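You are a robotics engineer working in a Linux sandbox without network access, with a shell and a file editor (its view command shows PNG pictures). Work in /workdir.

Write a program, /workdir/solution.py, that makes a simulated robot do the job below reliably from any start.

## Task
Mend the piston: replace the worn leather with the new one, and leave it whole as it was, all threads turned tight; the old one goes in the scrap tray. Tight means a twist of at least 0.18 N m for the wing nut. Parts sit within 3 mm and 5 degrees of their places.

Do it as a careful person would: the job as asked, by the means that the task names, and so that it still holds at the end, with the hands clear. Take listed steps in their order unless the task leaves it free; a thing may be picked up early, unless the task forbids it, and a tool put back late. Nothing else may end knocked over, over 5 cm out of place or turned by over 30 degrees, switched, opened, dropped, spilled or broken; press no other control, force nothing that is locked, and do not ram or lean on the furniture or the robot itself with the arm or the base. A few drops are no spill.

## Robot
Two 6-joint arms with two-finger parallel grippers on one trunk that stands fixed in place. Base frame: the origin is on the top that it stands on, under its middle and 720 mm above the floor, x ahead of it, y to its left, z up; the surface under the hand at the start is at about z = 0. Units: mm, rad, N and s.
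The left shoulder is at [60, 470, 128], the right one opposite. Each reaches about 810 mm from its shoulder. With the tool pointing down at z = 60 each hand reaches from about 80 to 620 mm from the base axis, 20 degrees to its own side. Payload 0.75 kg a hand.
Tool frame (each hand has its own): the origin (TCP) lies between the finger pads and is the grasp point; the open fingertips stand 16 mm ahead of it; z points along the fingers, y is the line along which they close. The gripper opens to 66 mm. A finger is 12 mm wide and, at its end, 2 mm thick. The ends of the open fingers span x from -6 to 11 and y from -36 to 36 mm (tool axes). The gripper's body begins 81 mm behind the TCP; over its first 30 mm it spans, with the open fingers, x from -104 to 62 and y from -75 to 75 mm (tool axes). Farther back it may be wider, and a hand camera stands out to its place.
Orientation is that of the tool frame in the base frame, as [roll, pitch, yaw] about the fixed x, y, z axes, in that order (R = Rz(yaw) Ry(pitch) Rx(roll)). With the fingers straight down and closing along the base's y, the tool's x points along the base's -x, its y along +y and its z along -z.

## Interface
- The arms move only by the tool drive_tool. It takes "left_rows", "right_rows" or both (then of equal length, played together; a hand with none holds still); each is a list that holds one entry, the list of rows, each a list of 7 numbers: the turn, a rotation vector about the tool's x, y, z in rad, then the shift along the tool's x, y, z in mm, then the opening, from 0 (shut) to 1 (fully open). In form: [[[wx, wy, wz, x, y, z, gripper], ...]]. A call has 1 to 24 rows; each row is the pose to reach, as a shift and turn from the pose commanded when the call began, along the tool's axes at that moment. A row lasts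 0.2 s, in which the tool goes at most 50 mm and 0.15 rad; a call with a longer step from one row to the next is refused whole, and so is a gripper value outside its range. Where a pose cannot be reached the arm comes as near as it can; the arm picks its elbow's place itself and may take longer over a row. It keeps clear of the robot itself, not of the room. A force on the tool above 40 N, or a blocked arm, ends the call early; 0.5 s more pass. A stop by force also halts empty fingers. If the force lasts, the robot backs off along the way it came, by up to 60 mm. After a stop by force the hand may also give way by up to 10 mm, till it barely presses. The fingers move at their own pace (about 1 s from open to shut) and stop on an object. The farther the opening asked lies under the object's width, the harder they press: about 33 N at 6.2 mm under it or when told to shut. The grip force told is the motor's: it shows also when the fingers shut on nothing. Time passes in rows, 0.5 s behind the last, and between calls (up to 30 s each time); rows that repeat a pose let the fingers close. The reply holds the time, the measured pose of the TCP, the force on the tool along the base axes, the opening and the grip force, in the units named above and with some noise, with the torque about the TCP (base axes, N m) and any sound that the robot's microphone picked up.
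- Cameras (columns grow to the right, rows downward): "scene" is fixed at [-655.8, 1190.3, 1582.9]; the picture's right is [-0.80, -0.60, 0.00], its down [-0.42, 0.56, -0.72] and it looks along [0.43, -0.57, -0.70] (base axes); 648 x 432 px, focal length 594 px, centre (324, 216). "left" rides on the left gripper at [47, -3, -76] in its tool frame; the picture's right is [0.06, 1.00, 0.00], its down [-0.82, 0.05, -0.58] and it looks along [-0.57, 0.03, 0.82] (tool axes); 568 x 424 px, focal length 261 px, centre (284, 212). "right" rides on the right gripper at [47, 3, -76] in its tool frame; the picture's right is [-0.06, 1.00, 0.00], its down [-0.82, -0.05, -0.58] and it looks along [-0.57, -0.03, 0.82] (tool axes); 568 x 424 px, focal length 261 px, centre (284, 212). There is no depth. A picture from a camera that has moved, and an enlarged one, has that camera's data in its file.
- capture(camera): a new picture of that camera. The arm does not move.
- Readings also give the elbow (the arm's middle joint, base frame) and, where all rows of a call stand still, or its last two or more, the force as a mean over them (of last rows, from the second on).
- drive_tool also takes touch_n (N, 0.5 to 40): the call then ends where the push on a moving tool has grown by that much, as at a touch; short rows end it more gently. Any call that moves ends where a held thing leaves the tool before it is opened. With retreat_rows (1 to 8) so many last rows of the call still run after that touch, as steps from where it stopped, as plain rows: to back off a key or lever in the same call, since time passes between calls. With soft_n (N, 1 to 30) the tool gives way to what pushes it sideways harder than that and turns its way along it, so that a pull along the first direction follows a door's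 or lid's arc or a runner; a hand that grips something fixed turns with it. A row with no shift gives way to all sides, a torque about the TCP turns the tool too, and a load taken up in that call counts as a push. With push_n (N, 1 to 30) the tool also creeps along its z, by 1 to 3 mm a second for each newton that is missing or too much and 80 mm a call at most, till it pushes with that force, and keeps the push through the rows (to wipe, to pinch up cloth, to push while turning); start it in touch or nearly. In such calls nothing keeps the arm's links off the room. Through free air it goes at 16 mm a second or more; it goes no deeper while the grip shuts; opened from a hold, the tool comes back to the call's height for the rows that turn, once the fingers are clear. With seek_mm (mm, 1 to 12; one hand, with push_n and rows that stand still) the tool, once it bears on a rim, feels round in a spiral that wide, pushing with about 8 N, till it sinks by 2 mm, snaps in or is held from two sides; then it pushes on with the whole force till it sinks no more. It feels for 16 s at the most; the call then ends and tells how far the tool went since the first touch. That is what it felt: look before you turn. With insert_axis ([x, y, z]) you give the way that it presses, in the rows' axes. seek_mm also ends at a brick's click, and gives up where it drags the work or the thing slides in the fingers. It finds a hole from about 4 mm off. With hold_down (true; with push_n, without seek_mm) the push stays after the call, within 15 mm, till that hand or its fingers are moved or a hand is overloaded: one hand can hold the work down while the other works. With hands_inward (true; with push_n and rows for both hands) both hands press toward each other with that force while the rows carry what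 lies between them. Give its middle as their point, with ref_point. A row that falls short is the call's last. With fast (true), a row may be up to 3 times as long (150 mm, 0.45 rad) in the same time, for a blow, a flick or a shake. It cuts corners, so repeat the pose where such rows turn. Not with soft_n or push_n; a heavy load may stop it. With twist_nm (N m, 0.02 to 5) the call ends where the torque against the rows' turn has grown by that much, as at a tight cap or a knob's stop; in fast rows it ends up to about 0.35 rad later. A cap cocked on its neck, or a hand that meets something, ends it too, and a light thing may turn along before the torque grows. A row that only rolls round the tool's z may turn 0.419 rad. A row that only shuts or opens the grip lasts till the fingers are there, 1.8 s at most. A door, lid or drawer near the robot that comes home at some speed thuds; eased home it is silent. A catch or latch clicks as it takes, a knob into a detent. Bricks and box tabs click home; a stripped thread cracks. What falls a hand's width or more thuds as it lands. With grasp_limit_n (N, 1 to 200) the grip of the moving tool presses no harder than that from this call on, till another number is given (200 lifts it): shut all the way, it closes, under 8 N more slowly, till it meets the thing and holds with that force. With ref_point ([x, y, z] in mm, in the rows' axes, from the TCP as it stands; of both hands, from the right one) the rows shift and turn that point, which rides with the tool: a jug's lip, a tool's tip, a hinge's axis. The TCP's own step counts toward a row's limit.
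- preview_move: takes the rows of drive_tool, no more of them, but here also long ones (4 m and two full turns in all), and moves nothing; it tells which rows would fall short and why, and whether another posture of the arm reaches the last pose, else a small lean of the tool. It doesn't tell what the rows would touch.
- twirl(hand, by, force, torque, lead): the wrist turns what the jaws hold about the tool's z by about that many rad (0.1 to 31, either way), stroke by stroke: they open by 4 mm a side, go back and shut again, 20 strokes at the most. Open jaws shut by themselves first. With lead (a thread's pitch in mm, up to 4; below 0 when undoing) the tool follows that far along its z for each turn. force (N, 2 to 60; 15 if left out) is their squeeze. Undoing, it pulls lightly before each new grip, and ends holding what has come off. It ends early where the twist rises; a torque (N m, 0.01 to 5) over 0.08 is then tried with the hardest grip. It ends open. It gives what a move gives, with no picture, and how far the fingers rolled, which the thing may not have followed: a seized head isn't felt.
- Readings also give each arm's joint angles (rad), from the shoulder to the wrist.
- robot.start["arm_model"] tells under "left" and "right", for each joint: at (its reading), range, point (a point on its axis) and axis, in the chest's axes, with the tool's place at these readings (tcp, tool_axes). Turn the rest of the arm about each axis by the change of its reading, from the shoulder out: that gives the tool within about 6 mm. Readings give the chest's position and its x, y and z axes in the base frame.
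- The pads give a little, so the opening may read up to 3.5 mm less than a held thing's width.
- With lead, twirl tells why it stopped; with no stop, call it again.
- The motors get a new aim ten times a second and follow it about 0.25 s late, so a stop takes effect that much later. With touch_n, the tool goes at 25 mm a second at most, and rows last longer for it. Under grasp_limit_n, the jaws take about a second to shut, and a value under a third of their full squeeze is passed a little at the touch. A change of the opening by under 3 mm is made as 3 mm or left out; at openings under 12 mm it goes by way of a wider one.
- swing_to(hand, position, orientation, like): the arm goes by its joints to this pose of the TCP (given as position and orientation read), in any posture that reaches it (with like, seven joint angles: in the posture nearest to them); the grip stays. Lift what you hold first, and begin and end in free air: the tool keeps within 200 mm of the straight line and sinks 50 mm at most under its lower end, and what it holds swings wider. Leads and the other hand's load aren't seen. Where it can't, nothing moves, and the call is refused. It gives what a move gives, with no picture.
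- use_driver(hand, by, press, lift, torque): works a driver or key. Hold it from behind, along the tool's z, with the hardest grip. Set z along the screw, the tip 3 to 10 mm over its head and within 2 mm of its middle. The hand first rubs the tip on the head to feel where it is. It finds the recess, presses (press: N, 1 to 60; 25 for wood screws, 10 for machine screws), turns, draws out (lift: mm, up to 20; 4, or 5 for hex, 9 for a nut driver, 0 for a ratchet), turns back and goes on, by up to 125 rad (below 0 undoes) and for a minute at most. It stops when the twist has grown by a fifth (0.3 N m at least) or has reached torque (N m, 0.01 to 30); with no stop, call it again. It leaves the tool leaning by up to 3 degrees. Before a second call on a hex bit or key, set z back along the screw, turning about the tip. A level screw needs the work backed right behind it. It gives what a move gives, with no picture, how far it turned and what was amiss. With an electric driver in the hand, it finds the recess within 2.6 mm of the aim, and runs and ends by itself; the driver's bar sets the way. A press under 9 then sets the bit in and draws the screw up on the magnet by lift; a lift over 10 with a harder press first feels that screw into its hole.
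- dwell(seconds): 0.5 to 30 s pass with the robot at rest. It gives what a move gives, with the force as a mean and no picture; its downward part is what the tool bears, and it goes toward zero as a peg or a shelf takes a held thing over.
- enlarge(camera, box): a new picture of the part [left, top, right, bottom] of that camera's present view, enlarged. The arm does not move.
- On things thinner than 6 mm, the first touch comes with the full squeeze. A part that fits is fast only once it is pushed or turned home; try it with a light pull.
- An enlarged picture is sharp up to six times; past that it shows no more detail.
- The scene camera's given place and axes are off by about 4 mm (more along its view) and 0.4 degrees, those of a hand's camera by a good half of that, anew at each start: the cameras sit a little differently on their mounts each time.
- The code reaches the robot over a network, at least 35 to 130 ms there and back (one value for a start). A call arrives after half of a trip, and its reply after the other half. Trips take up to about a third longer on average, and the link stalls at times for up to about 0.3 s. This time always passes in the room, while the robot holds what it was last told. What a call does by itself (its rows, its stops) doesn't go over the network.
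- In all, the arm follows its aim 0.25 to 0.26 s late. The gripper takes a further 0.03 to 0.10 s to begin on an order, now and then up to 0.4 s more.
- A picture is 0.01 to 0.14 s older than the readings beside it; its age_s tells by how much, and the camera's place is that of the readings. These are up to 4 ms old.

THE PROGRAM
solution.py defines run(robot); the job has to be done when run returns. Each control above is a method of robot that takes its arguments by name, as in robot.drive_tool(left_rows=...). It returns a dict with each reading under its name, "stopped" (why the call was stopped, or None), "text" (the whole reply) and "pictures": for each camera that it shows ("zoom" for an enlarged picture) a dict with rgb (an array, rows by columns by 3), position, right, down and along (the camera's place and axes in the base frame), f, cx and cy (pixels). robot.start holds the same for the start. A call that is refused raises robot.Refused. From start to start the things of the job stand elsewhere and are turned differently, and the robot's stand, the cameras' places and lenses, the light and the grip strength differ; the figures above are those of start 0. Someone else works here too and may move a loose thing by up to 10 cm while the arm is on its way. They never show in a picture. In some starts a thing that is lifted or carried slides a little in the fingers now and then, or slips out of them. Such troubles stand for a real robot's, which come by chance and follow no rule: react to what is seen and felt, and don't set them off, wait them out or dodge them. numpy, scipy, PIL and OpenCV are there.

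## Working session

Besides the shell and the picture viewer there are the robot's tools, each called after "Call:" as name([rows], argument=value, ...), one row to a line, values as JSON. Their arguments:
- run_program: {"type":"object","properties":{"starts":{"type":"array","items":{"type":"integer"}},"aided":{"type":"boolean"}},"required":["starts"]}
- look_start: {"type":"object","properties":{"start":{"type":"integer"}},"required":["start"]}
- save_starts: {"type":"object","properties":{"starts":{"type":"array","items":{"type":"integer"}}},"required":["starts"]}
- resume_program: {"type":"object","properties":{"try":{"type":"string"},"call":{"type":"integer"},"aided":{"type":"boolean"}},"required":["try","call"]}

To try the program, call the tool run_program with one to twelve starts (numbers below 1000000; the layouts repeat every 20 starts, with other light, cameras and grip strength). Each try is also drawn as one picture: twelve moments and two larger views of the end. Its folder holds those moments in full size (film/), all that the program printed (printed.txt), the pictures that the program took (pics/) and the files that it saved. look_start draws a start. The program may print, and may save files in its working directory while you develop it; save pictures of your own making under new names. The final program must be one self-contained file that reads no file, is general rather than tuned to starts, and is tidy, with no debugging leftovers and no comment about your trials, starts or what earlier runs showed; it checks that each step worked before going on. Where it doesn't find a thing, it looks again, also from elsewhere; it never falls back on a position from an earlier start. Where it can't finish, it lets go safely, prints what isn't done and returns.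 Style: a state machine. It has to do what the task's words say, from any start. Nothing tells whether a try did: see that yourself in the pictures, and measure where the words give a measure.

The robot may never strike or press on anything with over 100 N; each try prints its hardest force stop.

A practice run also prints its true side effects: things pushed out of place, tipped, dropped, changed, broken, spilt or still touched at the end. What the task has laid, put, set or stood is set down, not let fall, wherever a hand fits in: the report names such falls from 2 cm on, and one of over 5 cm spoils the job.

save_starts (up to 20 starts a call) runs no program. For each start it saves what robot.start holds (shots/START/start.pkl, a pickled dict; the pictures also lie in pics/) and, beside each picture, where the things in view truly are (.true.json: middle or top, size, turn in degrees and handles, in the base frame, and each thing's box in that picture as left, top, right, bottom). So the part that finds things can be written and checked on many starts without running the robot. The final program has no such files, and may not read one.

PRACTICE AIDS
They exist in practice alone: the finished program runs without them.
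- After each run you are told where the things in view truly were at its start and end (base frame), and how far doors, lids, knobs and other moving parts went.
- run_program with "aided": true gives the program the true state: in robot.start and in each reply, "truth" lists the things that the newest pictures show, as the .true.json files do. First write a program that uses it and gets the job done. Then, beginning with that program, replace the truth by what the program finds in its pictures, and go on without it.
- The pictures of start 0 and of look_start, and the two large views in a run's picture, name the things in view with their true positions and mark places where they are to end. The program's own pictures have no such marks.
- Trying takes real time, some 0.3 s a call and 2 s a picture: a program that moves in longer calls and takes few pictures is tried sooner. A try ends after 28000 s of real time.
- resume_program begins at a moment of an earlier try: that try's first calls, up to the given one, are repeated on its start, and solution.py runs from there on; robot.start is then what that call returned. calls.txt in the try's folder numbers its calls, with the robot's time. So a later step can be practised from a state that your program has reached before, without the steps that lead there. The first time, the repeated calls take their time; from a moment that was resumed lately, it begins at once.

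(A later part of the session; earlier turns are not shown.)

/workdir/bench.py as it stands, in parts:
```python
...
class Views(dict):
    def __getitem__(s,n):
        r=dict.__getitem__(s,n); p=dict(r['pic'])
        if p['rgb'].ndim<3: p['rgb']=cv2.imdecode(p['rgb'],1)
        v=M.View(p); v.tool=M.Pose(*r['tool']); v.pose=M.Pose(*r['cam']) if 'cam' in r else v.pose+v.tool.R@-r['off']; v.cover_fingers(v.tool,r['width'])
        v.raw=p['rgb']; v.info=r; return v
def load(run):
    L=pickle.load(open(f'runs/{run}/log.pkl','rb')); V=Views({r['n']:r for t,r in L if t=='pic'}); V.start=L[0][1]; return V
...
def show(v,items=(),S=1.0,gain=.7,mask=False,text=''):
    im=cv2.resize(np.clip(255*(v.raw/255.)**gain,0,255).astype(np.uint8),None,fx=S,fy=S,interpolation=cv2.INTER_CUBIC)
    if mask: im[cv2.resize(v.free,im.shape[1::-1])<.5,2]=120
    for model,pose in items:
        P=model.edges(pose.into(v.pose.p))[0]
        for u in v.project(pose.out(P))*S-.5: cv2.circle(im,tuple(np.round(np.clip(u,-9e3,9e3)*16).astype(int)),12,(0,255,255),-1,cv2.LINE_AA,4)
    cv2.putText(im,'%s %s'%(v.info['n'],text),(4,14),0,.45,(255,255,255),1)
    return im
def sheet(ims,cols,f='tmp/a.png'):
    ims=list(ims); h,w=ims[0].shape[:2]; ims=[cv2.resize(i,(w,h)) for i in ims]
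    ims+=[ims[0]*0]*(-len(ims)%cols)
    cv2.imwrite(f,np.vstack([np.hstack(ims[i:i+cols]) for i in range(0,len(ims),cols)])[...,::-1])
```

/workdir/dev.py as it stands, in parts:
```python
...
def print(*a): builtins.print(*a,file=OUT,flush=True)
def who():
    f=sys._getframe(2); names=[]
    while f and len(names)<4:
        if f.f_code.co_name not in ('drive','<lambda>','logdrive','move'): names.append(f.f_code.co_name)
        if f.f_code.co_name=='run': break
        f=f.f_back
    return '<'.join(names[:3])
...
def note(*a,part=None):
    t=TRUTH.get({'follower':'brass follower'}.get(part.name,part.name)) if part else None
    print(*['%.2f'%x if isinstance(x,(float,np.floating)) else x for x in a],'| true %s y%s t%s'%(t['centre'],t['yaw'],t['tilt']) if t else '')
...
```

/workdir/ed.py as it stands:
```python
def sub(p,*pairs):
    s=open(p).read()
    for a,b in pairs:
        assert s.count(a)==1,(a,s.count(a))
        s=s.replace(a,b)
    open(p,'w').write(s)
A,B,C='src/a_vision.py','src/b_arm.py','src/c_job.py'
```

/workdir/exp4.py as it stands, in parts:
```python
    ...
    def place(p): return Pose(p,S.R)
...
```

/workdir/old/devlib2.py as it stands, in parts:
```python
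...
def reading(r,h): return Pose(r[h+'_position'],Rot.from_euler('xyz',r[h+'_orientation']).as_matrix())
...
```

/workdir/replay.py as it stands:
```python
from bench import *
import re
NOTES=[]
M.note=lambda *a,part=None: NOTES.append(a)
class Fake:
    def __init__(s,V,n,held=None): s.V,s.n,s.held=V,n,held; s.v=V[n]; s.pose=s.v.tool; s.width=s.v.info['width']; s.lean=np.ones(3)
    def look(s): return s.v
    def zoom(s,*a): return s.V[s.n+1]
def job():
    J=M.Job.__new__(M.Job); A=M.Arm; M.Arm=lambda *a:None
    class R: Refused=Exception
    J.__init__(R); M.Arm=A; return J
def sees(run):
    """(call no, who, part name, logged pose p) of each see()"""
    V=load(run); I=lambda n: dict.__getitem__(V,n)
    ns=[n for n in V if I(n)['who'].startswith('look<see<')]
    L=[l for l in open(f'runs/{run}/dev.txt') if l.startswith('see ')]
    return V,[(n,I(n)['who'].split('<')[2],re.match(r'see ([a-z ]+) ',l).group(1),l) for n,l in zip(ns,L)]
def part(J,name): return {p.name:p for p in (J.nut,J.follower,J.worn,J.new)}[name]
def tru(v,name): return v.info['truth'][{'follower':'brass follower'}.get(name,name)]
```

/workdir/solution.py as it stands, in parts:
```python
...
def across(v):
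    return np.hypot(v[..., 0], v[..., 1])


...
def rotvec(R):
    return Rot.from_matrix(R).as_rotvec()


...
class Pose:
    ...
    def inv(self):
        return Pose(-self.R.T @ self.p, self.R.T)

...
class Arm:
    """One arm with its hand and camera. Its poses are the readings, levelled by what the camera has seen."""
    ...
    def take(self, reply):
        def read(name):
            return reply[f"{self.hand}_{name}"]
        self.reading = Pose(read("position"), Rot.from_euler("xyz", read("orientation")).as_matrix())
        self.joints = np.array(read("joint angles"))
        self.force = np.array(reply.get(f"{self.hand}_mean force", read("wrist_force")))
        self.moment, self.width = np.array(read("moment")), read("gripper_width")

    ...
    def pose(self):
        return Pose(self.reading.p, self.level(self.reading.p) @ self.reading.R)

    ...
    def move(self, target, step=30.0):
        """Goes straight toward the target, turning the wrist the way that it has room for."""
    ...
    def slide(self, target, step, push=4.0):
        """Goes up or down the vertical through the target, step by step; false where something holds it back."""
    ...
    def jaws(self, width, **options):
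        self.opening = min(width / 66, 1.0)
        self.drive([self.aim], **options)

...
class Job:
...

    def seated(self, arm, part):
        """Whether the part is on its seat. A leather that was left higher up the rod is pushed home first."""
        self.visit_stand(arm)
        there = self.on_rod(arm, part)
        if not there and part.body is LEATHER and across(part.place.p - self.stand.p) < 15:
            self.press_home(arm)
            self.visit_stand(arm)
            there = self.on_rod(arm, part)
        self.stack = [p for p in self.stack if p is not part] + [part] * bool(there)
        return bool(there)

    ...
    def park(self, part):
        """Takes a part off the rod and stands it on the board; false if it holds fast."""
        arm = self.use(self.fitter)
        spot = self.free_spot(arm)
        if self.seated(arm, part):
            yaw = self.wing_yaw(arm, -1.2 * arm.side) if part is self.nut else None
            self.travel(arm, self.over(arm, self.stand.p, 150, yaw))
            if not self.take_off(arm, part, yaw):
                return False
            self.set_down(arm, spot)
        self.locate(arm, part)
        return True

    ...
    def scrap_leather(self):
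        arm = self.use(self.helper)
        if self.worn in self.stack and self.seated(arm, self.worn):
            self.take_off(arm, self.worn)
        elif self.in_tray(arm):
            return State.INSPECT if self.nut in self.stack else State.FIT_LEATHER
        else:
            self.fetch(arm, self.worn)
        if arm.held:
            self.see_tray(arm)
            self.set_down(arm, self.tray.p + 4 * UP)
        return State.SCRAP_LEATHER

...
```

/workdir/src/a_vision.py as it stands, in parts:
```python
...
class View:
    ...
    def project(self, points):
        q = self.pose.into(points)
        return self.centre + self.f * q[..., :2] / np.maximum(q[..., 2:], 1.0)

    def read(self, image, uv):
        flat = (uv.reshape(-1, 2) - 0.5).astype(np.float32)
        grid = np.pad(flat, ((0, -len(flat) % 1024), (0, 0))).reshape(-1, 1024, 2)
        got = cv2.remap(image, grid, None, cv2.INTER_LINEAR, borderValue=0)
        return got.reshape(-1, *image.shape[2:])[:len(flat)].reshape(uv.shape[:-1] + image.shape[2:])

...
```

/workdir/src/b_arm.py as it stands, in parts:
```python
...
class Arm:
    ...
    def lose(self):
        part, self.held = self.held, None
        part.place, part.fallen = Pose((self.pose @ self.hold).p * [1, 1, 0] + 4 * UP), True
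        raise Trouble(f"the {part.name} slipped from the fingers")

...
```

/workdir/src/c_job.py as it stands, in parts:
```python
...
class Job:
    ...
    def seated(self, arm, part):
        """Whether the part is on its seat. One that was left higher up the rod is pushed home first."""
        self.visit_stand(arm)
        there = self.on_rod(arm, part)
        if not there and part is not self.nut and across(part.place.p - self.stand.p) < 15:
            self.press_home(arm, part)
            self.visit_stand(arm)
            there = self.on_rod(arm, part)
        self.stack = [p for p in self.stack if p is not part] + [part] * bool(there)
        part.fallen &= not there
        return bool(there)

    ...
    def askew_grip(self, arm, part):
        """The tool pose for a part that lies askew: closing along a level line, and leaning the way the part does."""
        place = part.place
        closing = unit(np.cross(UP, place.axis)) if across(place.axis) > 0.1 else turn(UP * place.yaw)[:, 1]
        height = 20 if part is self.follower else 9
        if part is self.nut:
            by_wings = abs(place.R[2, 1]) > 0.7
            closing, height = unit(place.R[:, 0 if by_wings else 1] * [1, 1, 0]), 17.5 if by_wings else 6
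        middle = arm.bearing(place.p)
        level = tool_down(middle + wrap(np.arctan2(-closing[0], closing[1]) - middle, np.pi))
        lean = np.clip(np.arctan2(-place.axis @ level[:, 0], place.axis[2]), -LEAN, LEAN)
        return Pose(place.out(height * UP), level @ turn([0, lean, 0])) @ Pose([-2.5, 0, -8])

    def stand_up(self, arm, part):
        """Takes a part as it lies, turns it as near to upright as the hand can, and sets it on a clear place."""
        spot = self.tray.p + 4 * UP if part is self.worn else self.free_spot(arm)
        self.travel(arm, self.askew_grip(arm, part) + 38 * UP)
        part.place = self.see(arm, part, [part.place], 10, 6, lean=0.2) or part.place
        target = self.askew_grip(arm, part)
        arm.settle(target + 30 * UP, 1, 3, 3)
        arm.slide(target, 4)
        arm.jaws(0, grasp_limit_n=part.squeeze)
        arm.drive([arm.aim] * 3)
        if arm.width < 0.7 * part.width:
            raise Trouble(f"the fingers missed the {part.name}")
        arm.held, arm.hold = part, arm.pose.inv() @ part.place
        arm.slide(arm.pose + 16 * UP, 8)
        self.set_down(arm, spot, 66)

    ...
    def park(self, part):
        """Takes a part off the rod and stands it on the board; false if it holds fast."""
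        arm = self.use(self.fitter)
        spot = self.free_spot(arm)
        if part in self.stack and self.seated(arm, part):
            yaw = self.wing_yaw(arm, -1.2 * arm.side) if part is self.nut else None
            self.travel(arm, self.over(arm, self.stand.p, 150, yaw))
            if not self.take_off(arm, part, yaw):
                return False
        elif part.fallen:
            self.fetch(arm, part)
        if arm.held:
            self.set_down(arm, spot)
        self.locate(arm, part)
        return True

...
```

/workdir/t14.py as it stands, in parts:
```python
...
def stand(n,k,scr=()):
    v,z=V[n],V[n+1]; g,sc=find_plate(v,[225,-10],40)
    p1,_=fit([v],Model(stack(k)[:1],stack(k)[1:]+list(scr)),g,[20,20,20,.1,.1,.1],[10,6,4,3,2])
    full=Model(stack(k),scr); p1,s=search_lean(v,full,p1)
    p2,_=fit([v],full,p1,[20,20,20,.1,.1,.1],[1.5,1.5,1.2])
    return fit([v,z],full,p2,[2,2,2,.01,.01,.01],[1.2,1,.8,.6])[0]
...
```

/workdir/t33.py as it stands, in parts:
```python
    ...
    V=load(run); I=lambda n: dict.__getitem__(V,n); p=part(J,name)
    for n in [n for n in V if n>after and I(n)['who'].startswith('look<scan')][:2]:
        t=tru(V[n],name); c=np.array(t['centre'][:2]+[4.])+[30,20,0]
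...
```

```bash
cd /workdir && python - <<'E'
from ed import *
sub(C,('''        if part in self.stack and self.seated(arm, part):
            yaw''','''        if self.seated(arm, part):
            yaw'''),
('if self.worn in self.stack and self.seated(arm, self.worn):','if self.by_rod(self.worn) and self.seated(arm, self.worn):'),
('if not there and part is not self.nut and across(part.place.p - self.stand.p) < 15:','if not there and part is not self.nut and self.by_rod(part):'),
('''    def seated(self''','''    def by_rod(self, part):
        return across(part.place.p - self.stand.p) < 20

    def seated(self'''),
('''        height = 20 if part is self.follower else 9
''','''        height, depth = 20 if part is self.follower else 9, 4 if part is self.nut else 8
'''),
('@ Pose([-2.5, 0, -8])','@ Pose([-2.5, 0, -depth])'),
('''        arm.slide(target, 4)
        arm.jaws(0,''','''        arm.slide(target, 4)
        arm.move(arm.pose)
        arm.jaws(0,'''))
E
cat > inject.py <<'E'


# dev only: drops at random moments of a carry
DROPS=dict(left=3,rng=None,part=None,fuse=0)
_drive2=Arm.drive
def dropping(s,way,**o):
    D=DROPS
    if D['rng'] is None: D['rng']=np.random.default_rng(int(abs(s.robot.start['left_position'][0])*10)+SEED)
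    if not s.held: D['part']=None; return _drive2(s,way,**o)
    if D['part'] is not s.held:
        D['part']=s.held; D['fuse']=D['rng'].uniform(25,FAR) if D['left'] and D['rng'].random()<CHANCE and 'stand_up' not in who() else 1e9
    last=s.reading.p; gone=[np.linalg.norm(p.p-way[0].p) for p in way]
    if gone[-1]>=D['fuse'] and 'stand_up' not in who():
        k=int(np.argmax(np.array(gone)>=D['fuse'])); D['left']-=1; D['fuse']=1e9
        steps=[s.aim.inv()@p for p in way[:k+2]]; wide=min(1,(s.width+14)/66)
        rows=[[*rotvec(t.R).tolist(),*t.p.tolist(),s.opening if i<k else wide] for i,t in enumerate(steps)]
        s.take(s.robot.drive_tool(**{s.hand+'_rows':[rows]},**o)); s.aim,s.aim_known=s.reading,False; s.opening=min(wide,.99)
        p=(s.pose@s.hold).p; s.robot.dwell(seconds=1); s.robot.capture(camera='scene'); note('DROP',s.held.name,p,part=s.held)
        s.lose()
    r=_drive2(s,way,**o); D['fuse']-=np.linalg.norm(s.reading.p-last)
    return r
Arm.drive=dropping
SEED,CHANCE,FAR=0,0.5,330
E
sed -i "s/'logdrive','move')/'logdrive','move','dropping')/" dev.py
cat > mki.sh <<'E'
cd /workdir; cat src/*.py dev.py inject.py > solution.py; python -c "import solution" && python -m pyflakes solution.py 2>/dev/null; rm -f dev.txt
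E
sh mki.sh; cat > ovi.sh <<'E'
for r in $(ls -d /workdir/runs/$1_* | sort -t t -k3 -n); do echo "== $(basename $r) $(grep '^STATE' $r/dev.txt | awk '{split($2,a,"_"); printf "%s%s ", substr(a[1],1,2), substr(a[2],1,1)}') $(grep -c '^The piston is mended' $r/dev.txt)"
grep -E "^(Trying|Traceback|DROP)" $r/dev.txt | grep -v "slipped" | sed 's/^Trying to [^:]*://' | cut -c1-110 | uniq -c | head -${2:-8}; done
E
```

```text
(no output)
```

Call:
run_program(starts=[60,61,62,63,65,66,69,71], aided=true)

```text
start 60: the program ran to its end; ended at 1031 s after 766 calls; force stops 8, the hardest at 59 N; side effects: none; picture: runs/026_start60/film.png
truly, at the start (base frame, mm): clamped piston rod middle [274.0, -16.0, 59.0], turned -143.0 degrees; new leather middle [290.0, -202.0, 17.0], turned 136.0 degrees; brass follower middle [274.0, -16.0, 89.0], turned -143.0 degrees; wing nut middle [274.0, -16.0, 115.0], turned -143.0 degrees; worn leather middle [274.0, -16.0, 79.0], turned -143.0 degrees; plunger scrap top [262.0, 168.0, 4.0], turned -96.0 degrees; scrap tray middle [262.0, 168.0, 14.0], turned -96.0 degrees; spares board middle [255.0, -243.0, 15.0], turned -70.0 degrees; piston leaflet middle [533.0, 4.0, 133.0], turned -96.0 degrees
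truly, at the end (base frame, mm): clamped piston rod middle [274.0, -15.0, 59.0], turned -143.0 degrees; new leather middle [370.0, -236.0, 17.0], turned -148.0 degrees; brass follower middle [266.0, 92.0, 15.0], turned -118.0 degrees; wing nut middle [253.0, -66.0, 29.0], turned 173.0 degrees; worn leather middle [274.0, -15.0, 79.0], turned -151.0 degrees; plunger scrap top [260.0, 175.0, 4.0], turned -97.0 degrees; scrap tray middle [260.0, 175.0, 14.0], turned -97.0 degrees; spares board middle [387.0, -286.0, 15.0], turned -2.0 degrees

start 61: the program ran to its end; ended at 2033 s after 1475 calls; force stops 0; side effects: none; picture: runs/026_start61/film.png
truly, at the start (base frame, mm): clamped piston rod middle [225.0, -10.0, 59.0], turned -100.0 degrees; new leather middle [275.0, -207.0, 17.0], turned -74.0 degrees; brass follower middle [225.0, -10.0, 89.0], turned -100.0 degrees; wing nut middle [225.0, -10.0, 115.0], turned -100.0 degrees; worn leather middle [225.0, -10.0, 79.0], turned -100.0 degrees; plunger scrap top [254.0, 171.0, 4.0], turned -108.0 degrees; scrap tray middle [254.0, 171.0, 14.0], turned -108.0 degrees; piston leaflet middle [533.0, -7.0, 133.0], turned -88.0 degrees; spares board middle [289.0, -213.0, 15.0], turned -101.0 degrees
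truly, at the end (base frame, mm): clamped piston rod middle [225.0, -10.0, 59.0], turned -100.0 degrees; new leather middle [216.0, -176.0, 17.0], turned 40.0 degrees; brass follower middle [352.0, -186.0, 23.0], turned -111.0 degrees; wing nut middle [326.0, -269.0, 19.0], turned -177.0 degrees; worn leather middle [252.0, 169.0, 13.0], turned 66.0 degrees; plunger scrap top [254.0, 171.0, 4.0], turned -108.0 degrees; spares board middle [290.0, -212.0, 15.0], turned -102.0 degrees; scrap tray middle [254.0, 171.0, 14.0], turned -108.0 degrees

start 62: the program ran to its end; ended at 1093 s after 781 calls; force stops 0; side effects: none; picture: runs/026_start62/film.png
truly, at the start (base frame, mm): clamped piston rod middle [247.0, -23.0, 59.0], turned -99.0 degrees; new leather middle [294.0, -185.0, 17.0], turned -105.0 degrees; brass follower middle [247.0, -23.0, 89.0], turned -99.0 degrees; wing nut middle [247.0, -23.0, 115.0], turned -99.0 degrees; worn leather middle [247.0, -23.0, 79.0], turned -99.0 degrees; plunger scrap top [198.0, 179.0, 4.0], turned -92.0 degrees; spares board middle [253.0, -215.0, 15.0], turned -86.0 degrees; piston leaflet middle [490.0, -58.0, 133.0], turned -91.0 degrees; scrap tray middle [198.0, 179.0, 14.0], turned -92.0 degrees
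truly, at the end (base frame, mm): clamped piston rod middle [247.0, -22.0, 59.0], turned -99.0 degrees; new leather middle [244.0, -251.0, 17.0], turned -173.0 degrees; brass follower middle [233.0, -201.0, 23.0], turned 128.0 degrees; wing nut middle [200.0, -196.0, 19.0], turned 175.0 degrees; worn leather middle [247.0, -21.0, 79.0], turned -100.0 degrees; plunger scrap top [198.0, 179.0, 4.0], turned -92.0 degrees; scrap tray middle [198.0, 179.0, 14.0], turned -92.0 degrees; spares board middle [253.0, -214.0, 15.0], turned -86.0 degrees
truly, parts that move: mailer right inner wall turns from 90 (shut) to 0 (open) degrees: 0 at the start, 0 to 0 on the way, 0 at the end; mailer right outer wall turns from 90 (shut) to 0 (open) degrees: 0 at the start, 0 to 0 on the way, 0 at the end

start 63: the program ran to its end; ended at 1110 s after 839 calls; force stops 0; side effects: none; picture: runs/026_start63/film.png
truly, at the start (base frame, mm): clamped piston rod middle [188.0, -29.0, 59.0], turned -61.0 degrees; new leather middle [298.0, -184.0, 17.0], turned 82.0 degrees; brass follower middle [188.0, -29.0, 89.0], turned -61.0 degrees; wing nut middle [188.0, -29.0, 115.0], turned -61.0 degrees; worn leather middle [188.0, -29.0, 79.0], turned -61.0 degrees; plunger scrap top [245.0, 169.0, 4.0], turned -75.0 degrees; spares board middle [301.0, -228.0, 15.0], turned -84.0 degrees; scrap tray middle [245.0, 169.0, 14.0], turned -75.0 degrees; piston leaflet middle [557.0, -22.0, 133.0], turned -93.0 degrees
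truly, at the end (base frame, mm): clamped piston rod middle [188.0, -28.0, 59.0], turned -62.0 degrees; new leather middle [188.0, -27.0, 79.0], turned 76.0 degrees; brass follower middle [187.0, -28.0, 89.0], turned -70.0 degrees; wing nut middle [188.0, -28.0, 115.0], turned 84.0 degrees; worn leather middle [244.0, 166.0, 13.0], turned -59.0 degrees; plunger scrap top [245.0, 169.0, 4.0], turned -75.0 degrees; scrap tray middle [245.0, 169.0, 14.0], turned -75.0 degrees; spares board middle [301.0, -228.0, 15.0], turned -84.0 degrees
truly, parts that move: mailer right inner wall turns from 90 (shut) to 0 (open) degrees: 0 at the start, 0 to 0 on the way, 0 at the end; mailer right outer wall turns from 90 (shut) to 0 (open) degrees: 0 at the start, 0 to 0 on the way, 0 at the end; mailer left inner wall turns from 90 (shut) to 0 (open) degrees: 0 at the start, 0 to 0 on the way, 0 at the end

start 65: the program ran to its end; ended at 1117 s after 848 calls; force stops 0; side effects: none; picture: runs/026_start65/film.png
truly, at the start (base frame, mm): clamped piston rod middle [262.0, -27.0, 59.0], turned -57.0 degrees; new leather middle [219.0, -181.0, 17.0], turned -13.0 degrees; brass follower middle [262.0, -27.0, 89.0], turned -57.0 degrees; wing nut middle [262.0, -27.0, 115.0], turned -57.0 degrees; worn leather middle [262.0, -27.0, 79.0], turned -57.0 degrees; plunger scrap top [169.0, 159.0, 4.0], turned -92.0 degrees; piston leaflet middle [469.0, -51.0, 133.0], turned -90.0 degrees; spares board middle [228.0, -219.0, 15.0], turned -94.0 degrees; scrap tray middle [169.0, 159.0, 14.0], turned -92.0 degrees
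truly, at the end (base frame, mm): clamped piston rod middle [262.0, -26.0, 59.0], turned -57.0 degrees; new leather middle [263.0, -26.0, 79.0], turned -13.0 degrees; brass follower middle [262.0, -26.0, 89.0], turned -65.0 degrees; wing nut middle [262.0, -26.0, 115.0], turned 134.0 degrees; worn leather middle [171.0, 161.0, 13.0], turned -49.0 degrees; plunger scrap top [168.0, 159.0, 4.0], turned -92.0 degrees; spares board middle [228.0, -219.0, 15.0], turned -94.0 degrees; scrap tray middle [168.0, 159.0, 14.0], turned -92.0 degrees; piston leaflet middle [469.0, -51.0, 133.0], turned -90.0 degrees; white collecting cup middle [515.0, 445.0, 25.0], turned -90.0 degrees
truly, parts that move: mailer right inner wall turns from 90 (shut) to 0 (open) degrees: 0 at the start, 0 to 0 on the way, 0 at the end; mailer right outer wall turns from 90 (shut) to 0 (open) degrees: 0 at the start, 0 to 0 on the way, 0 at the end; mailer left inner wall turns from 90 (shut) to 0 (open) degrees: 0 at the start, 0 to 0 on the way, 0 at the end

start 66: the program ran to its end; ended at 1062 s after 807 calls; force stops 0; side effects: none; picture: runs/026_start66/film.png
truly, at the start (base frame, mm): clamped piston rod middle [201.0, -42.0, 59.0], turned -95.0 degrees; new leather middle [191.0, -194.0, 17.0], turned 150.0 degrees; brass follower middle [201.0, -42.0, 89.0], turned -95.0 degrees; wing nut middle [201.0, -42.0, 115.0], turned -95.0 degrees; worn leather middle [201.0, -42.0, 79.0], turned -95.0 degrees; plunger scrap top [158.0, 134.0, 4.0], turned -111.0 degrees; piston leaflet middle [445.0, -73.0, 133.0], turned -90.0 degrees; spares board middle [220.0, -217.0, 15.0], turned -92.0 degrees; scrap tray middle [158.0, 134.0, 14.0], turned -111.0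 degrees
truly, at the end (base frame, mm): clamped piston rod middle [201.0, -42.0, 59.0], turned -95.0 degrees; new leather middle [201.0, -42.0, 79.0], turned 148.0 degrees; brass follower middle [201.0, -41.0, 89.0], turned -102.0 degrees; wing nut middle [201.0, -42.0, 115.0], turned 148.0 degrees; worn leather middle [164.0, 129.0, 13.0], turned -57.0 degrees; plunger scrap top [158.0, 134.0, 4.0], turned -111.0 degrees; spares board middle [220.0, -217.0, 15.0], turned -92.0 degrees; scrap tray middle [158.0, 134.0, 14.0], turned -111.0 degrees; piston leaflet middle [445.0, -73.0, 133.0], turned -90.0 degrees

start 69: the program ran to its end; ended at 626 s after 497 calls; force stops 0; side effects: none; picture: runs/026_start69/film.png
truly, at the start (base frame, mm): clamped piston rod middle [170.0, -26.0, 59.0], turned -110.0 degrees; new leather middle [183.0, -203.0, 17.0], turned -143.0 degrees; brass follower middle [170.0, -26.0, 89.0], turned -110.0 degrees; wing nut middle [170.0, -26.0, 115.0], turned -110.0 degrees; worn leather middle [170.0, -26.0, 79.0], turned -110.0 degrees; plunger scrap top [158.0, 181.0, 4.0], turned -106.0 degrees; piston leaflet middle [472.0, -2.0, 133.0], turned -88.0 degrees; spares board middle [214.0, -225.0, 15.0], turned -82.0 degrees; scrap tray middle [158.0, 181.0, 14.0], turned -106.0 degrees
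truly, at the end (base frame, mm): clamped piston rod middle [170.0, -26.0, 59.0], turned -110.0 degrees; new leather middle [183.0, -203.0, 17.0], turned -143.0 degrees; brass follower middle [292.0, -262.0, 23.0], turned -111.0 degrees; wing nut middle [262.0, -172.0, 19.0], turned -177.0 degrees; worn leather middle [73.0, -42.0, 9.0], turned 36.0 degrees; plunger scrap top [158.0, 181.0, 4.0], turned -106.0 degrees; spares board middle [214.0, -225.0, 15.0], turned -82.0 degrees; scrap tray middle [158.0, 181.0, 14.0], turned -106.0 degrees; white collecting cup middle [515.0, 445.0, 25.0], turned -90.0 degrees
truly, parts that move: mailer right inner wall turns from 90 (shut) to 0 (open) degrees: 0 at the start, 0 to 0 on the way, 0 at the end; mailer right outer wall turns from 90 (shut) to 0 (open) degrees: 0 at the start, 0 to 0 on the way, 0 at the end; mailer left outer wall turns from 90 (shut) to 0 (open) degrees: 0 at the start, 0 to 0 on the way, 0 at the end; mailer left inner wall turns from 90 (shut) to 0 (open) degrees: 0 at the start, 0 to 0 on the way, 0 at the end

start 71: the program ran to its end; ended at 1116 s after 818 calls; force stops 0; side effects: none; picture: runs/026_start71/film.png
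truly, at the start (base frame, mm): clamped piston rod middle [280.0, -13.0, 59.0], turned -92.0 degrees; new leather middle [190.0, -187.0, 17.0], turned 93.0 degrees; brass follower middle [280.0, -13.0, 89.0], turned -93.0 degrees; wing nut middle [280.0, -13.0, 115.0], turned -92.0 degrees; worn leather middle [280.0, -13.0, 79.0], turned -93.0 degrees; plunger scrap top [156.0, 157.0, 4.0], turned -100.0 degrees; piston leaflet middle [460.0, -20.0, 133.0], turned -88.0 degrees; spares board middle [204.0, -209.0, 15.0], turned -92.0 degrees; scrap tray middle [156.0, 157.0, 14.0], turned -100.0 degrees
truly, at the end (base frame, mm): clamped piston rod middle [280.0, -13.0, 59.0], turned -93.0 degrees; new leather middle [279.0, -12.0, 79.0], turned 96.0 degrees; brass follower middle [279.0, -12.0, 89.0], turned 111.0 degrees; wing nut middle [280.0, -13.0, 115.0], turned 74.0 degrees; worn leather middle [130.0, 192.0, 13.0], turned -86.0 degrees; plunger scrap top [156.0, 157.0, 4.0], turned -99.0 degrees; spares board middle [204.0, -209.0, 15.0], turned -92.0 degrees; scrap tray middle [156.0, 157.0, 14.0], turned -99.0 degrees; piston leaflet middle [460.0, -20.0, 133.0], turned -88.0 degrees; white collecting cup middle [515.0, 445.0, 25.0], turned -90.0 degrees
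```

```bash
cd /workdir; sh ovi.sh 026 9
```

```text
== 026_start60 SU UN PAN PAN PAN PAN PAN PAF PAF PAF PAF PAF PAF PAF PAF  0
      1 DROP wing nut [ 243.61 -100.42  118.24] | true [252.0, -67.0, 29.0] y173.0 t0
      2  the fingers missed the wing nut.
      1  the fingers met something over the wing nut.
      1 DROP follower [265.09 -34.49 136.6 ] | true [266.0, 92.0, 15.0] y-118.0 t113
      3  the fingers missed the follower.
      4  the way is barred.
== 026_start61 SU UN PAN PAF SCL SCL SCL FIL FIL FIL FIL FIL FIL FIL FIL  0
      1 DROP worn leather [227.05  -4.06 139.04] | true [406.0, -47.0, 9.0] y69.0 t0
      1  the new leather is not seen in the fingers.
      1 DROP new leather [242.74 -63.21 138.94] | true [240.0, -146.0, 17.0] y70.0 t180
      3  the new leather is not found.
      1  the new leather does not stand upright.
      2  the new leather is not found.
== 026_start62 SU UN PAN PAF PAF PAF PAF PAF PAF PAF PAF  0
      1 DROP follower [ 247.16 -137.73   93.33] | true [233.0, -202.0, 23.0] y128.0 t113
      2  the follower is not found.
      1  the follower does not stand upright.
      4  the fingers missed the follower.
== 026_start63 SU UN PAN PAF SCL SCL SCL FIL FIL FIF FIF FIF FIF FIN FIN SCD TI IN  1
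      1 DROP worn leather [166.86  81.61 134.64] | true [170.0, 56.0, 21.0] y-60.0 t32
      1 DROP follower [ 293.18 -202.86   51.68] | true [321.0, -251.0, 23.0] y-70.0 t0
== 026_start65 SU UN PAN PAF SCL SCL SCL FIL FIL FIF FIF FIF FIF FIN FIN SCD TI IN  1
      1 DROP worn leather [223.11  16.69 144.48] | true [231.0, 70.0, 22.0] y-47.0 t40
      1 DROP follower [ 265.63 -107.45  121.65] | true [273.0, -153.0, 23.0] y-65.0 t0
      1 DROP follower [ 271.62 -146.56   76.39] | true [272.0, -158.0, 23.0] y-67.0 t0
== 026_start66 SU UN PAN PAF SCL SCL SCL SCL FIL FIL FIF FIF FIN FIN FIN SCD TI IN  1
      1 DROP worn leather [143.    68.63 137.54] | true [159.0, 39.0, 32.0] y-90.0 t13
      1 DROP worn leather [132.71 143.38  49.45] | true [160.0, 127.0, 13.0] y-58.0 t0
      1  the wing nut has moved.
== 026_start69 SU UN PAN PAF SCL SCL SCL SCL SCL SCL SCL SCL  0
      1 DROP worn leather [125.79  68.92 141.8 ] | true [73.0, -42.0, 9.0] y36.0 t0
      7  the fingers met something over the worn leather.
== 026_start71 SU UN PAN PAF SCL SCL SCL FIL FIL FIF FIF FIF FIN FIN SCD TI IN  1
      1 DROP worn leather [237.53  28.01 141.23] | true [272.0, 162.0, 9.0] y-56.0 t0
      1 DROP worn leather [105.77 191.17 117.04] | true [130.0, 192.0, 13.0] y-86.0 t0
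      1 DROP follower [ 173.86 -210.8    50.02] | true [149.0, -249.0, 23.0] y-92.0 t0
```

```bash
cd /workdir && grep -vE "^  #" runs/026_start62/dev.txt | awk '/DROP/{f=1} f' | grep -vE "^(stand|spot|STATE)" | awk '!/^scan/ || $5>0.62' | cut -c1-140 | head -50
```

```text
DROP follower [ 247.16 -137.73   93.33] | true [233.0, -202.0, 23.0] y128.0 t113
Trying to take the follower off: the follower slipped from the fingers.
see follower 0.34 0.69 [243.91 -17.02  75.59] [-0.31 -1.63] tool [ 3.48  1.71 73.5 ] | true [233.0, -202.0, 23.0] y128.0 t113
scan follower 0.40 0.62 0.77 [ 290.46 -175.     27.94] 171.75 | true [233.0, -202.0, 23.0] y128.0 t113
scan follower 0.33 0.41 0.69 [ 292.01 -175.51   21.56] 117.29 | true [233.0, -202.0, 23.0] y128.0 t113
scan follower 0.31 0.46 0.70 [ 289.76 -173.08   28.1 ] 178.85 | true [233.0, -202.0, 23.0] y128.0 t113
scan follower 0.70 0.41 0.71 [ 364.95 -168.11   21.81] 116.36 | true [233.0, -202.0, 23.0] y128.0 t113
scan follower 0.68 0.41 0.71 [ 363.68 -157.89   21.78] 116.25 | true [233.0, -202.0, 23.0] y128.0 t113
scan follower 0.66 0.37 0.71 [ 362.66 -149.19   21.76] 116.20 | true [233.0, -202.0, 23.0] y128.0 t113
see follower 0.80 0.63 [ 285.11 -179.14   48.02] [ 1.1  -1.38] tool [ 5.34 -5.01 43.77] | true [233.0, -202.0, 23.0] y128.0 t113
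scan follower 0.50 0.59 0.72 [ 289.67 -179.94   28.06] 178.02 | true [233.0, -202.0, 23.0] y128.0 t113
scan follower 0.36 0.36 0.68 [ 291.02 -179.16   21.62] 113.51 | true [233.0, -202.0, 23.0] y128.0 t113
scan follower 0.68 0.61 0.72 [ 385.91 -128.45   21.77] 118.49 | true [233.0, -202.0, 23.0] y128.0 t113
see follower 0.81 0.67 [ 286.48 -181.66   32.01] [2.35 4.2 ] tool [ 3.35 -1.03 60.08] | true [233.0, -202.0, 23.0] y128.0 t113
scan follower 0.46 0.62 0.73 [ 296.18 -180.17   28.28] 176.43 | true [233.0, -202.0, 23.0] y128.0 t113
scan follower 0.37 0.70 0.89 [ 442.36 -189.22   21.4 ] 117.01 | true [233.0, -202.0, 23.0] y128.0 t113
scan follower 0.33 0.80 0.88 [ 440.3  -187.96   28.14] 173.98 | true [233.0, -202.0, 23.0] y128.0 t113
scan follower 0.31 0.36 0.71 [ 443.05 -194.52   21.65] 117.36 | true [233.0, -202.0, 23.0] y128.0 t113
scan follower 0.28 0.45 0.75 [ 443.31 -182.97   21.63] 116.65 | true [233.0, -202.0, 23.0] y128.0 t113
scan follower 0.69 0.80 0.92 [ 439.7  -187.97   28.07] 175.84 | true [233.0, -202.0, 23.0] y128.0 t113
scan follower 0.62 0.34 0.73 [441.43 -81.68  21.62] 110.46 | true [233.0, -202.0, 23.0] y128.0 t113
scan follower 0.59 0.47 0.74 [418.94 -87.34  21.57] 112.05 | true [233.0, -202.0, 23.0] y128.0 t113
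see follower 0.48 0.32 [ 447.12 -184.72   12.97] [-51.77  -2.11] tool [-5.31  1.89 79.64] | true [233.0, -202.0, 23.0] y128.0 t113
scan follower 0.41 0.52 0.67 [ 284.39 -169.59   27.88] 176.92 | true [233.0, -202.0, 23.0] y128.0 t113
scan follower 0.32 0.28 0.65 [275.31  -1.08   7.96] 32.21 | true [233.0, -202.0, 23.0] y128.0 t113
scan follower 0.65 0.42 0.64 [ 280.4  -119.62   21.72] 109.05 | true [233.0, -202.0, 23.0] y128.0 t113
scan follower 0.60 0.42 0.63 [206.42 120.93  21.62] 114.11 | true [233.0, -202.0, 23.0] y128.0 t113
scan follower 0.60 0.44 0.63 [188.79 120.77  21.69] 113.46 | true [233.0, -202.0, 23.0] y128.0 t113
scan follower 0.58 0.52 0.67 [249.18 214.27  21.6 ] 110.80 | true [233.0, -202.0, 23.0] y128.0 t113
scan follower 0.57 0.47 0.63 [249.43 200.21  21.69] 110.82 | true [233.0, -202.0, 23.0] y128.0 t113
Trying to take the follower off: the follower is not found.
see follower 0.31 0.67 [243.47 -17.14  76.41] [ 0.05 -0.5 ] tool [ 3.01  1.66 75.46] | true [233.0, -202.0, 23.0] y128.0 t113
scan follower 0.42 0.62 0.66 [ 288.1  -175.3    27.87] 175.65 | true [233.0, -202.0, 23.0] y128.0 t113
scan follower 0.66 0.41 0.69 [ 362.88 -157.06   21.61] 116.57 | true [233.0, -202.0, 23.0] y128.0 t113
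scan follower 0.63 0.28 0.70 [ 372.51 -236.58   21.54] 116.36 | true [233.0, -202.0, 23.0] y128.0 t113
scan follower 0.48 0.58 0.68 [ 285.67 -179.57   27.68] 174.86 | true [233.0, -202.0, 23.0] y128.0 t113
scan follower 0.39 0.40 0.68 [ 288.97 -177.36   27.84] 176.06 | true [233.0, -202.0, 23.0] y128.0 t113
scan follower 0.66 0.30 0.63 [ 368.35 -226.35   21.56] 116.03 | true [233.0, -202.0, 23.0] y128.0 t113
scan follower 0.66 0.33 0.70 [ 365.82 -206.36   21.64] 115.76 | true [233.0, -202.0, 23.0] y128.0 t113
scan follower 0.49 0.63 0.73 [ 295.56 -179.95   27.99] 178.56 | true [233.0, -202.0, 23.0] y128.0 t113
scan follower 0.25 0.42 0.67 [ 453.81 -106.69   21.31] 112.01 | true [233.0, -202.0, 23.0] y128.0 t113
scan follower 0.72 0.55 0.78 [455.81 -97.53  21.33] 114.65 | true [233.0, -202.0, 23.0] y128.0 t113
see follower 0.53 0.70 [469.6  -96.86  28.64] [-38.67 -37.65] tool [-18.68   5.87  63.3 ] | true [233.0, -202.0, 23.0] y128.0 t113
scan follower 0.46 0.44 0.64 [216.14  -8.1   21.46] 113.00 | true [233.0, -202.0, 23.0] y128.0 t113
scan follower 0.34 0.30 0.64 [266.99  -0.37   6.32] 17.31 | true [233.0, -202.0, 23.0] y128.0 t113
scan follower 0.59 0.44 0.63 [196.41 120.93  21.45] 114.57 | true [233.0, -202.0, 23.0] y128.0 t113
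scan follower 0.60 0.54 0.66 [248.34 216.91  21.46] 110.91 | true [233.0, -202.0, 23.0] y128.0 t113
scan follower 0.57 0.55 0.66 [248.36 211.68  21.52] 110.88 | true [233.0, -202.0, 23.0] y128.0 t113
scan follower 0.56 0.52 0.64 [248.68 198.2   21.39] 110.94 | true [233.0, -202.0, 23.0] y128.0 t113
Trying to take the follower off: the follower is not found.
```

```bash
cd /workdir && cat > t35.py <<'E'
from replay import *
ims=[]
for run,name,k in (('026_start62','follower',0),('026_start60','wing nut',0),('026_start60','follower',0),('026_start61','new leather',0),('026_start69','worn leather',0),('026_start61','worn leather',0)):
    V=load(run); I=lambda n: dict.__getitem__(V,n)
    L=open(f'runs/{run}/dev.txt').read(); n0=int(re.findall(r'#(\d+)',L[:L.index('DROP '+name)])[-1])
    for n in [n for n in V if n>n0 and I(n)['who'].startswith('look<scan')]:
        v=V[n]; t=tru(v,name); uv=v.project(np.array(t['centre']))
        if v.read(v.free,uv[None])[0]>.9: break
    im=show(v,S=.8); cv2.circle(im,tuple((uv*.8).astype(int)),26,(255,0,0),1); ims.append(im); print(run,n,t['centre'],t['tilt'])
sheet(ims,3)
E
python t35.py
```

```text
026_start62 231 [233.0, -202.0, 23.0] 113
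026_start60 179 [252.0, -67.0, 29.0] 0
026_start60 420 [266.0, 92.0, 15.0] 113
026_start61 523 [240.0, -146.0, 17.0] 180
026_start69 299 [73.0, -42.0, 9.0] 0
026_start61 319 [406.0, -47.0, 9.0] 0
```

View /workdir/tmp/a.png

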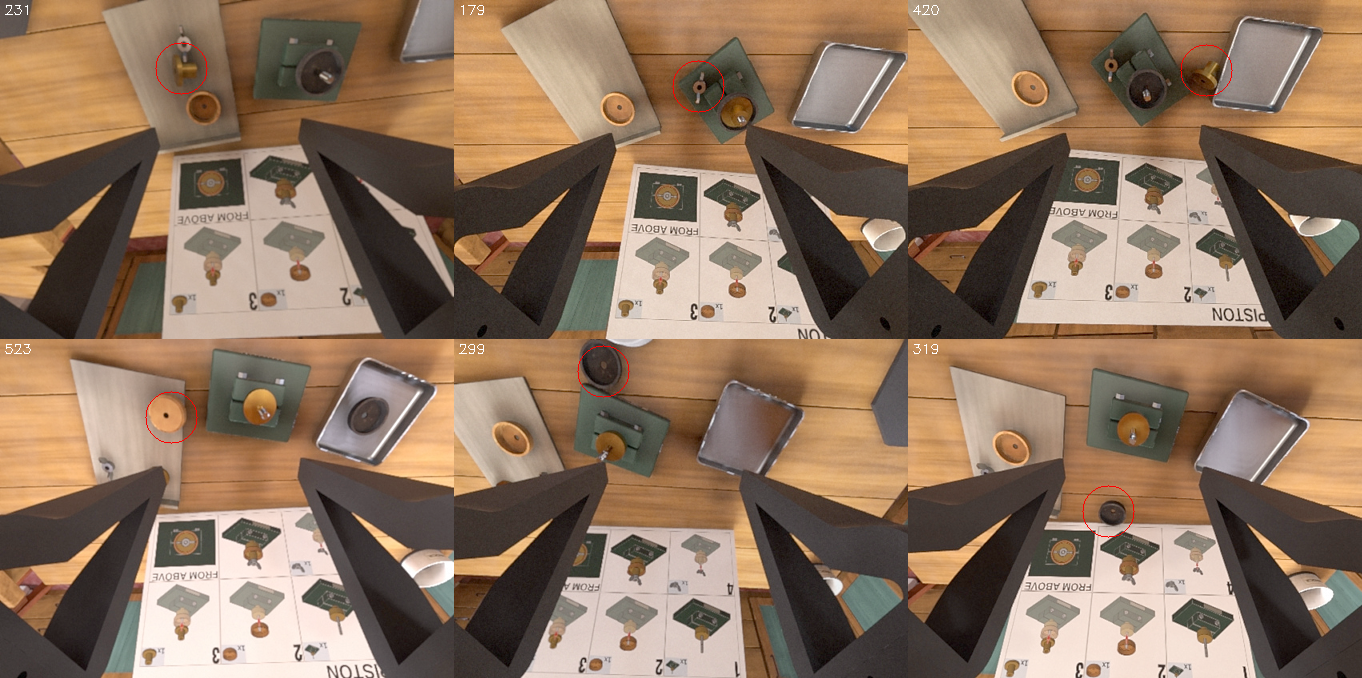

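```bash
cd /workdir && f=runs/026_start60/dev.txt; grep -E "stopped|Trying" $f | cut -c1-105,150-260 | sed -n 2,16p; grep -vE "^  #" $f | awk '/DROP/{f=1} f' | grep "^see wing" | cut -c1-140 | head -12; grep -E "^spot" $f | cut -c1-70 | uniq | head -12
```

```text
  #203 travel<stand_up<fetch r t 297.7 p [254.9 -57.7  99.8] lead [0 0 0 0 0 0] F [-4.1 -8.3  3.4] Mz 0.0rdest at 50 N stopped in row 6 (right hand): the force on the tool passed its limit at 50 N (the readings are f
  #207 settle<stand_up<fetch r t 301.7 p [252.9 -53.2  99.9] lead [0 0 0 0 0 0] F [-1.4 -5.   5.7] Mz 0.1dest at 50 N stopped in row 6 (right hand): the force on the tool passed its limit at 42 N (the readings are fr
  #209 settle<stand_up<fetch r t 305.7 p [252.4 -52.2 100. ] lead [0 0 0 0 0 0] F [-1.6 -3.9  2.8] Mz 0.0rdest at 50 N stopped in row 6 (right hand): the force on the tool passed its limit at 40 N (the readings are f
Trying to take the wing nut off: the fingers missed the wing nut.
  #264 travel<stand_up<fetch r t 395.4 p [256.3 -61.6 106.2] lead [0 0 0 0 0 0] F [-1.1 -3.6  1.3] Mz 0.0rdest at 59 N stopped in row 6 (right hand): the force on the tool passed its limit at 59 N (the readings are f
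  #267 settle<stand_up<fetch r t 397.6 p [255.9 -57.2 103.8] lead [0 0 0 0 0 0] F [ 0.3 -0.7 -1.3] Mz 0.0rdest at 59 N stopped in row 7 (right hand): the force on the tool passed its limit at 48 N (the readings are f
  #268 settle<stand_up<fetch r t 399.7 p [256.2 -57.3 103.4] lead [0 0 0 0 0 0] F [-3.4 -4.5  4. ] Mz 0.0rdest at 59 N stopped in row 6 (right hand): the force on the tool passed its limit at 54 N (the readings are f
  #269 settle<stand_up<fetch r t 401.4 p [256.1 -57.  102.9] lead [0 0 0 0 0 0] F [-2.9 -6.6  3.7] Mz 0.1rdest at 59 N stopped in row 6 (right hand): the force on the tool passed its limit at 44 N (the readings are f
  #270 settle<stand_up<fetch r t 403.1 p [256.5 -57.1 103. ] lead [0 0 0 0 0 0] F [-3.8 -6.1  4.9] Mz 0.1rdest at 59 N stopped in row 6 (right hand): the force on the tool passed its limit at 41 N (the readings are f
Trying to take the wing nut off: the fingers missed the wing nut.
Trying to take the wing nut off: the fingers met something over the wing nut.
Trying to take the follower off: the follower slipped from the fingers.
Trying to take the follower off: the fingers missed the follower.
Trying to take the follower off: the fingers missed the follower.
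Trying to take the follower off: the fingers missed the follower.
see wing nut 0.21 0.75 [272.31 -10.85 109.21] [0.2  0.28] tool [ 2.76  1.94 40.96] | true [252.0, -67.0, 29.0] y173.0 t0
see wing nut 0.70 0.93 [254.67 -62.56  16.46] [-12.24  -0.65] tool [ 3.94 -0.87 85.15] | true [253.0, -66.0, 29.0] y173.0 t0
see wing nut 0.79 0.86 [256.89 -60.76  19.93] [-22.72   3.87] tool [14.49 -6.64 78.59] | true [253.0, -66.0, 29.0] y173.0 t0
see wing nut 0.22 0.72 [276.57 -11.37  99.79] [-0.01 -0.01] tool [-1.87  2.95 52.36] | true [253.0, -66.0, 29.0] y173.0 t0
see wing nut 0.75 0.91 [255.93 -62.4   14.91] [-12.44  -1.96] tool [ 0.85  0.87 86.57] | true [253.0, -66.0, 29.0] y173.0 t0
see wing nut 0.79 0.94 [256.67 -60.28  16.97] [-15.34   0.56] tool [18.71 -2.58 87.21] | true [253.0, -66.0, 29.0] y173.0 t0
see wing nut 0.17 0.74 [277.4  -12.23  97.16] [ 0.14 -0.27] tool [-4.98 -0.58 54.75] | true [253.0, -66.0, 29.0] y173.0 t0
see wing nut 0.78 0.92 [252.76 -62.45  18.14] [-3.23 -1.96] tool [ 2.64 -0.   83.51] | true [253.0, -66.0, 29.0] y173.0 t0
see wing nut 0.75 0.96 [251.31 -62.58  19.14] [ 0.31 -0.06] tool [ 0.23 -4.6  69.4 ] | true [253.0, -66.0, 29.0] y173.0 t0
see wing nut 0.23 0.75 [276.54 -12.15  99.78] [0.32 0.19] tool [-0.74  0.34 47.44] | true [253.0, -66.0, 29.0] y173.0 t0
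see wing nut 0.71 0.94 [252.16 -62.1   20.13] [-0.06 -0.61] tool [ 1.61  0.27 84.48] | true [253.0, -66.0, 29.0] y173.0 t0
spot 1.54 [ 268. -240.    0.] 105.00 36.00 [ 199.83 -225.14    8.71] 
spot 1.56 [ 264. -242.    0.] 105.00 36.00 [ 199.97 -242.59    9.21] 
spot 1.58 [ 266. -240.    0.] 105.00 36.00 [ 199.9  -232.86    9.48] 
spot 1.59 [ 266. -240.    0.] 105.00 36.00 [ 199.9  -232.86    9.48] 
spot 1.58 [ 266. -242.    0.] 105.00 36.00 [ 200.   -212.06    9.85] 
spot 1.56 [ 266. -242.    0.] 105.00 36.00 [ 200.   -212.06    9.85] 
spot 1.58 [ 266. -240.    0.] 105.00 36.00 [ 199.9  -232.86    9.71] 
spot 1.59 [ 266. -238.    0.] 105.00 36.00 [ 199.9  -230.86    9.66] 
spot 1.54 [ 268. -238.    0.] 105.00 36.00 [ 199.83 -223.14    9.47] 
spot 1.59 [ 266. -238.    0.] 105.00 36.00 [ 199.9  -230.86    9.68] 
spot 1.57 [ 388. -286.    0.] 174.00 33.27 [ 336.4  -336.88    9.68] 
spot 1.59 [ 388. -286.    0.] 174.00 33.28 [ 335.77 -342.85    9.62] 
```

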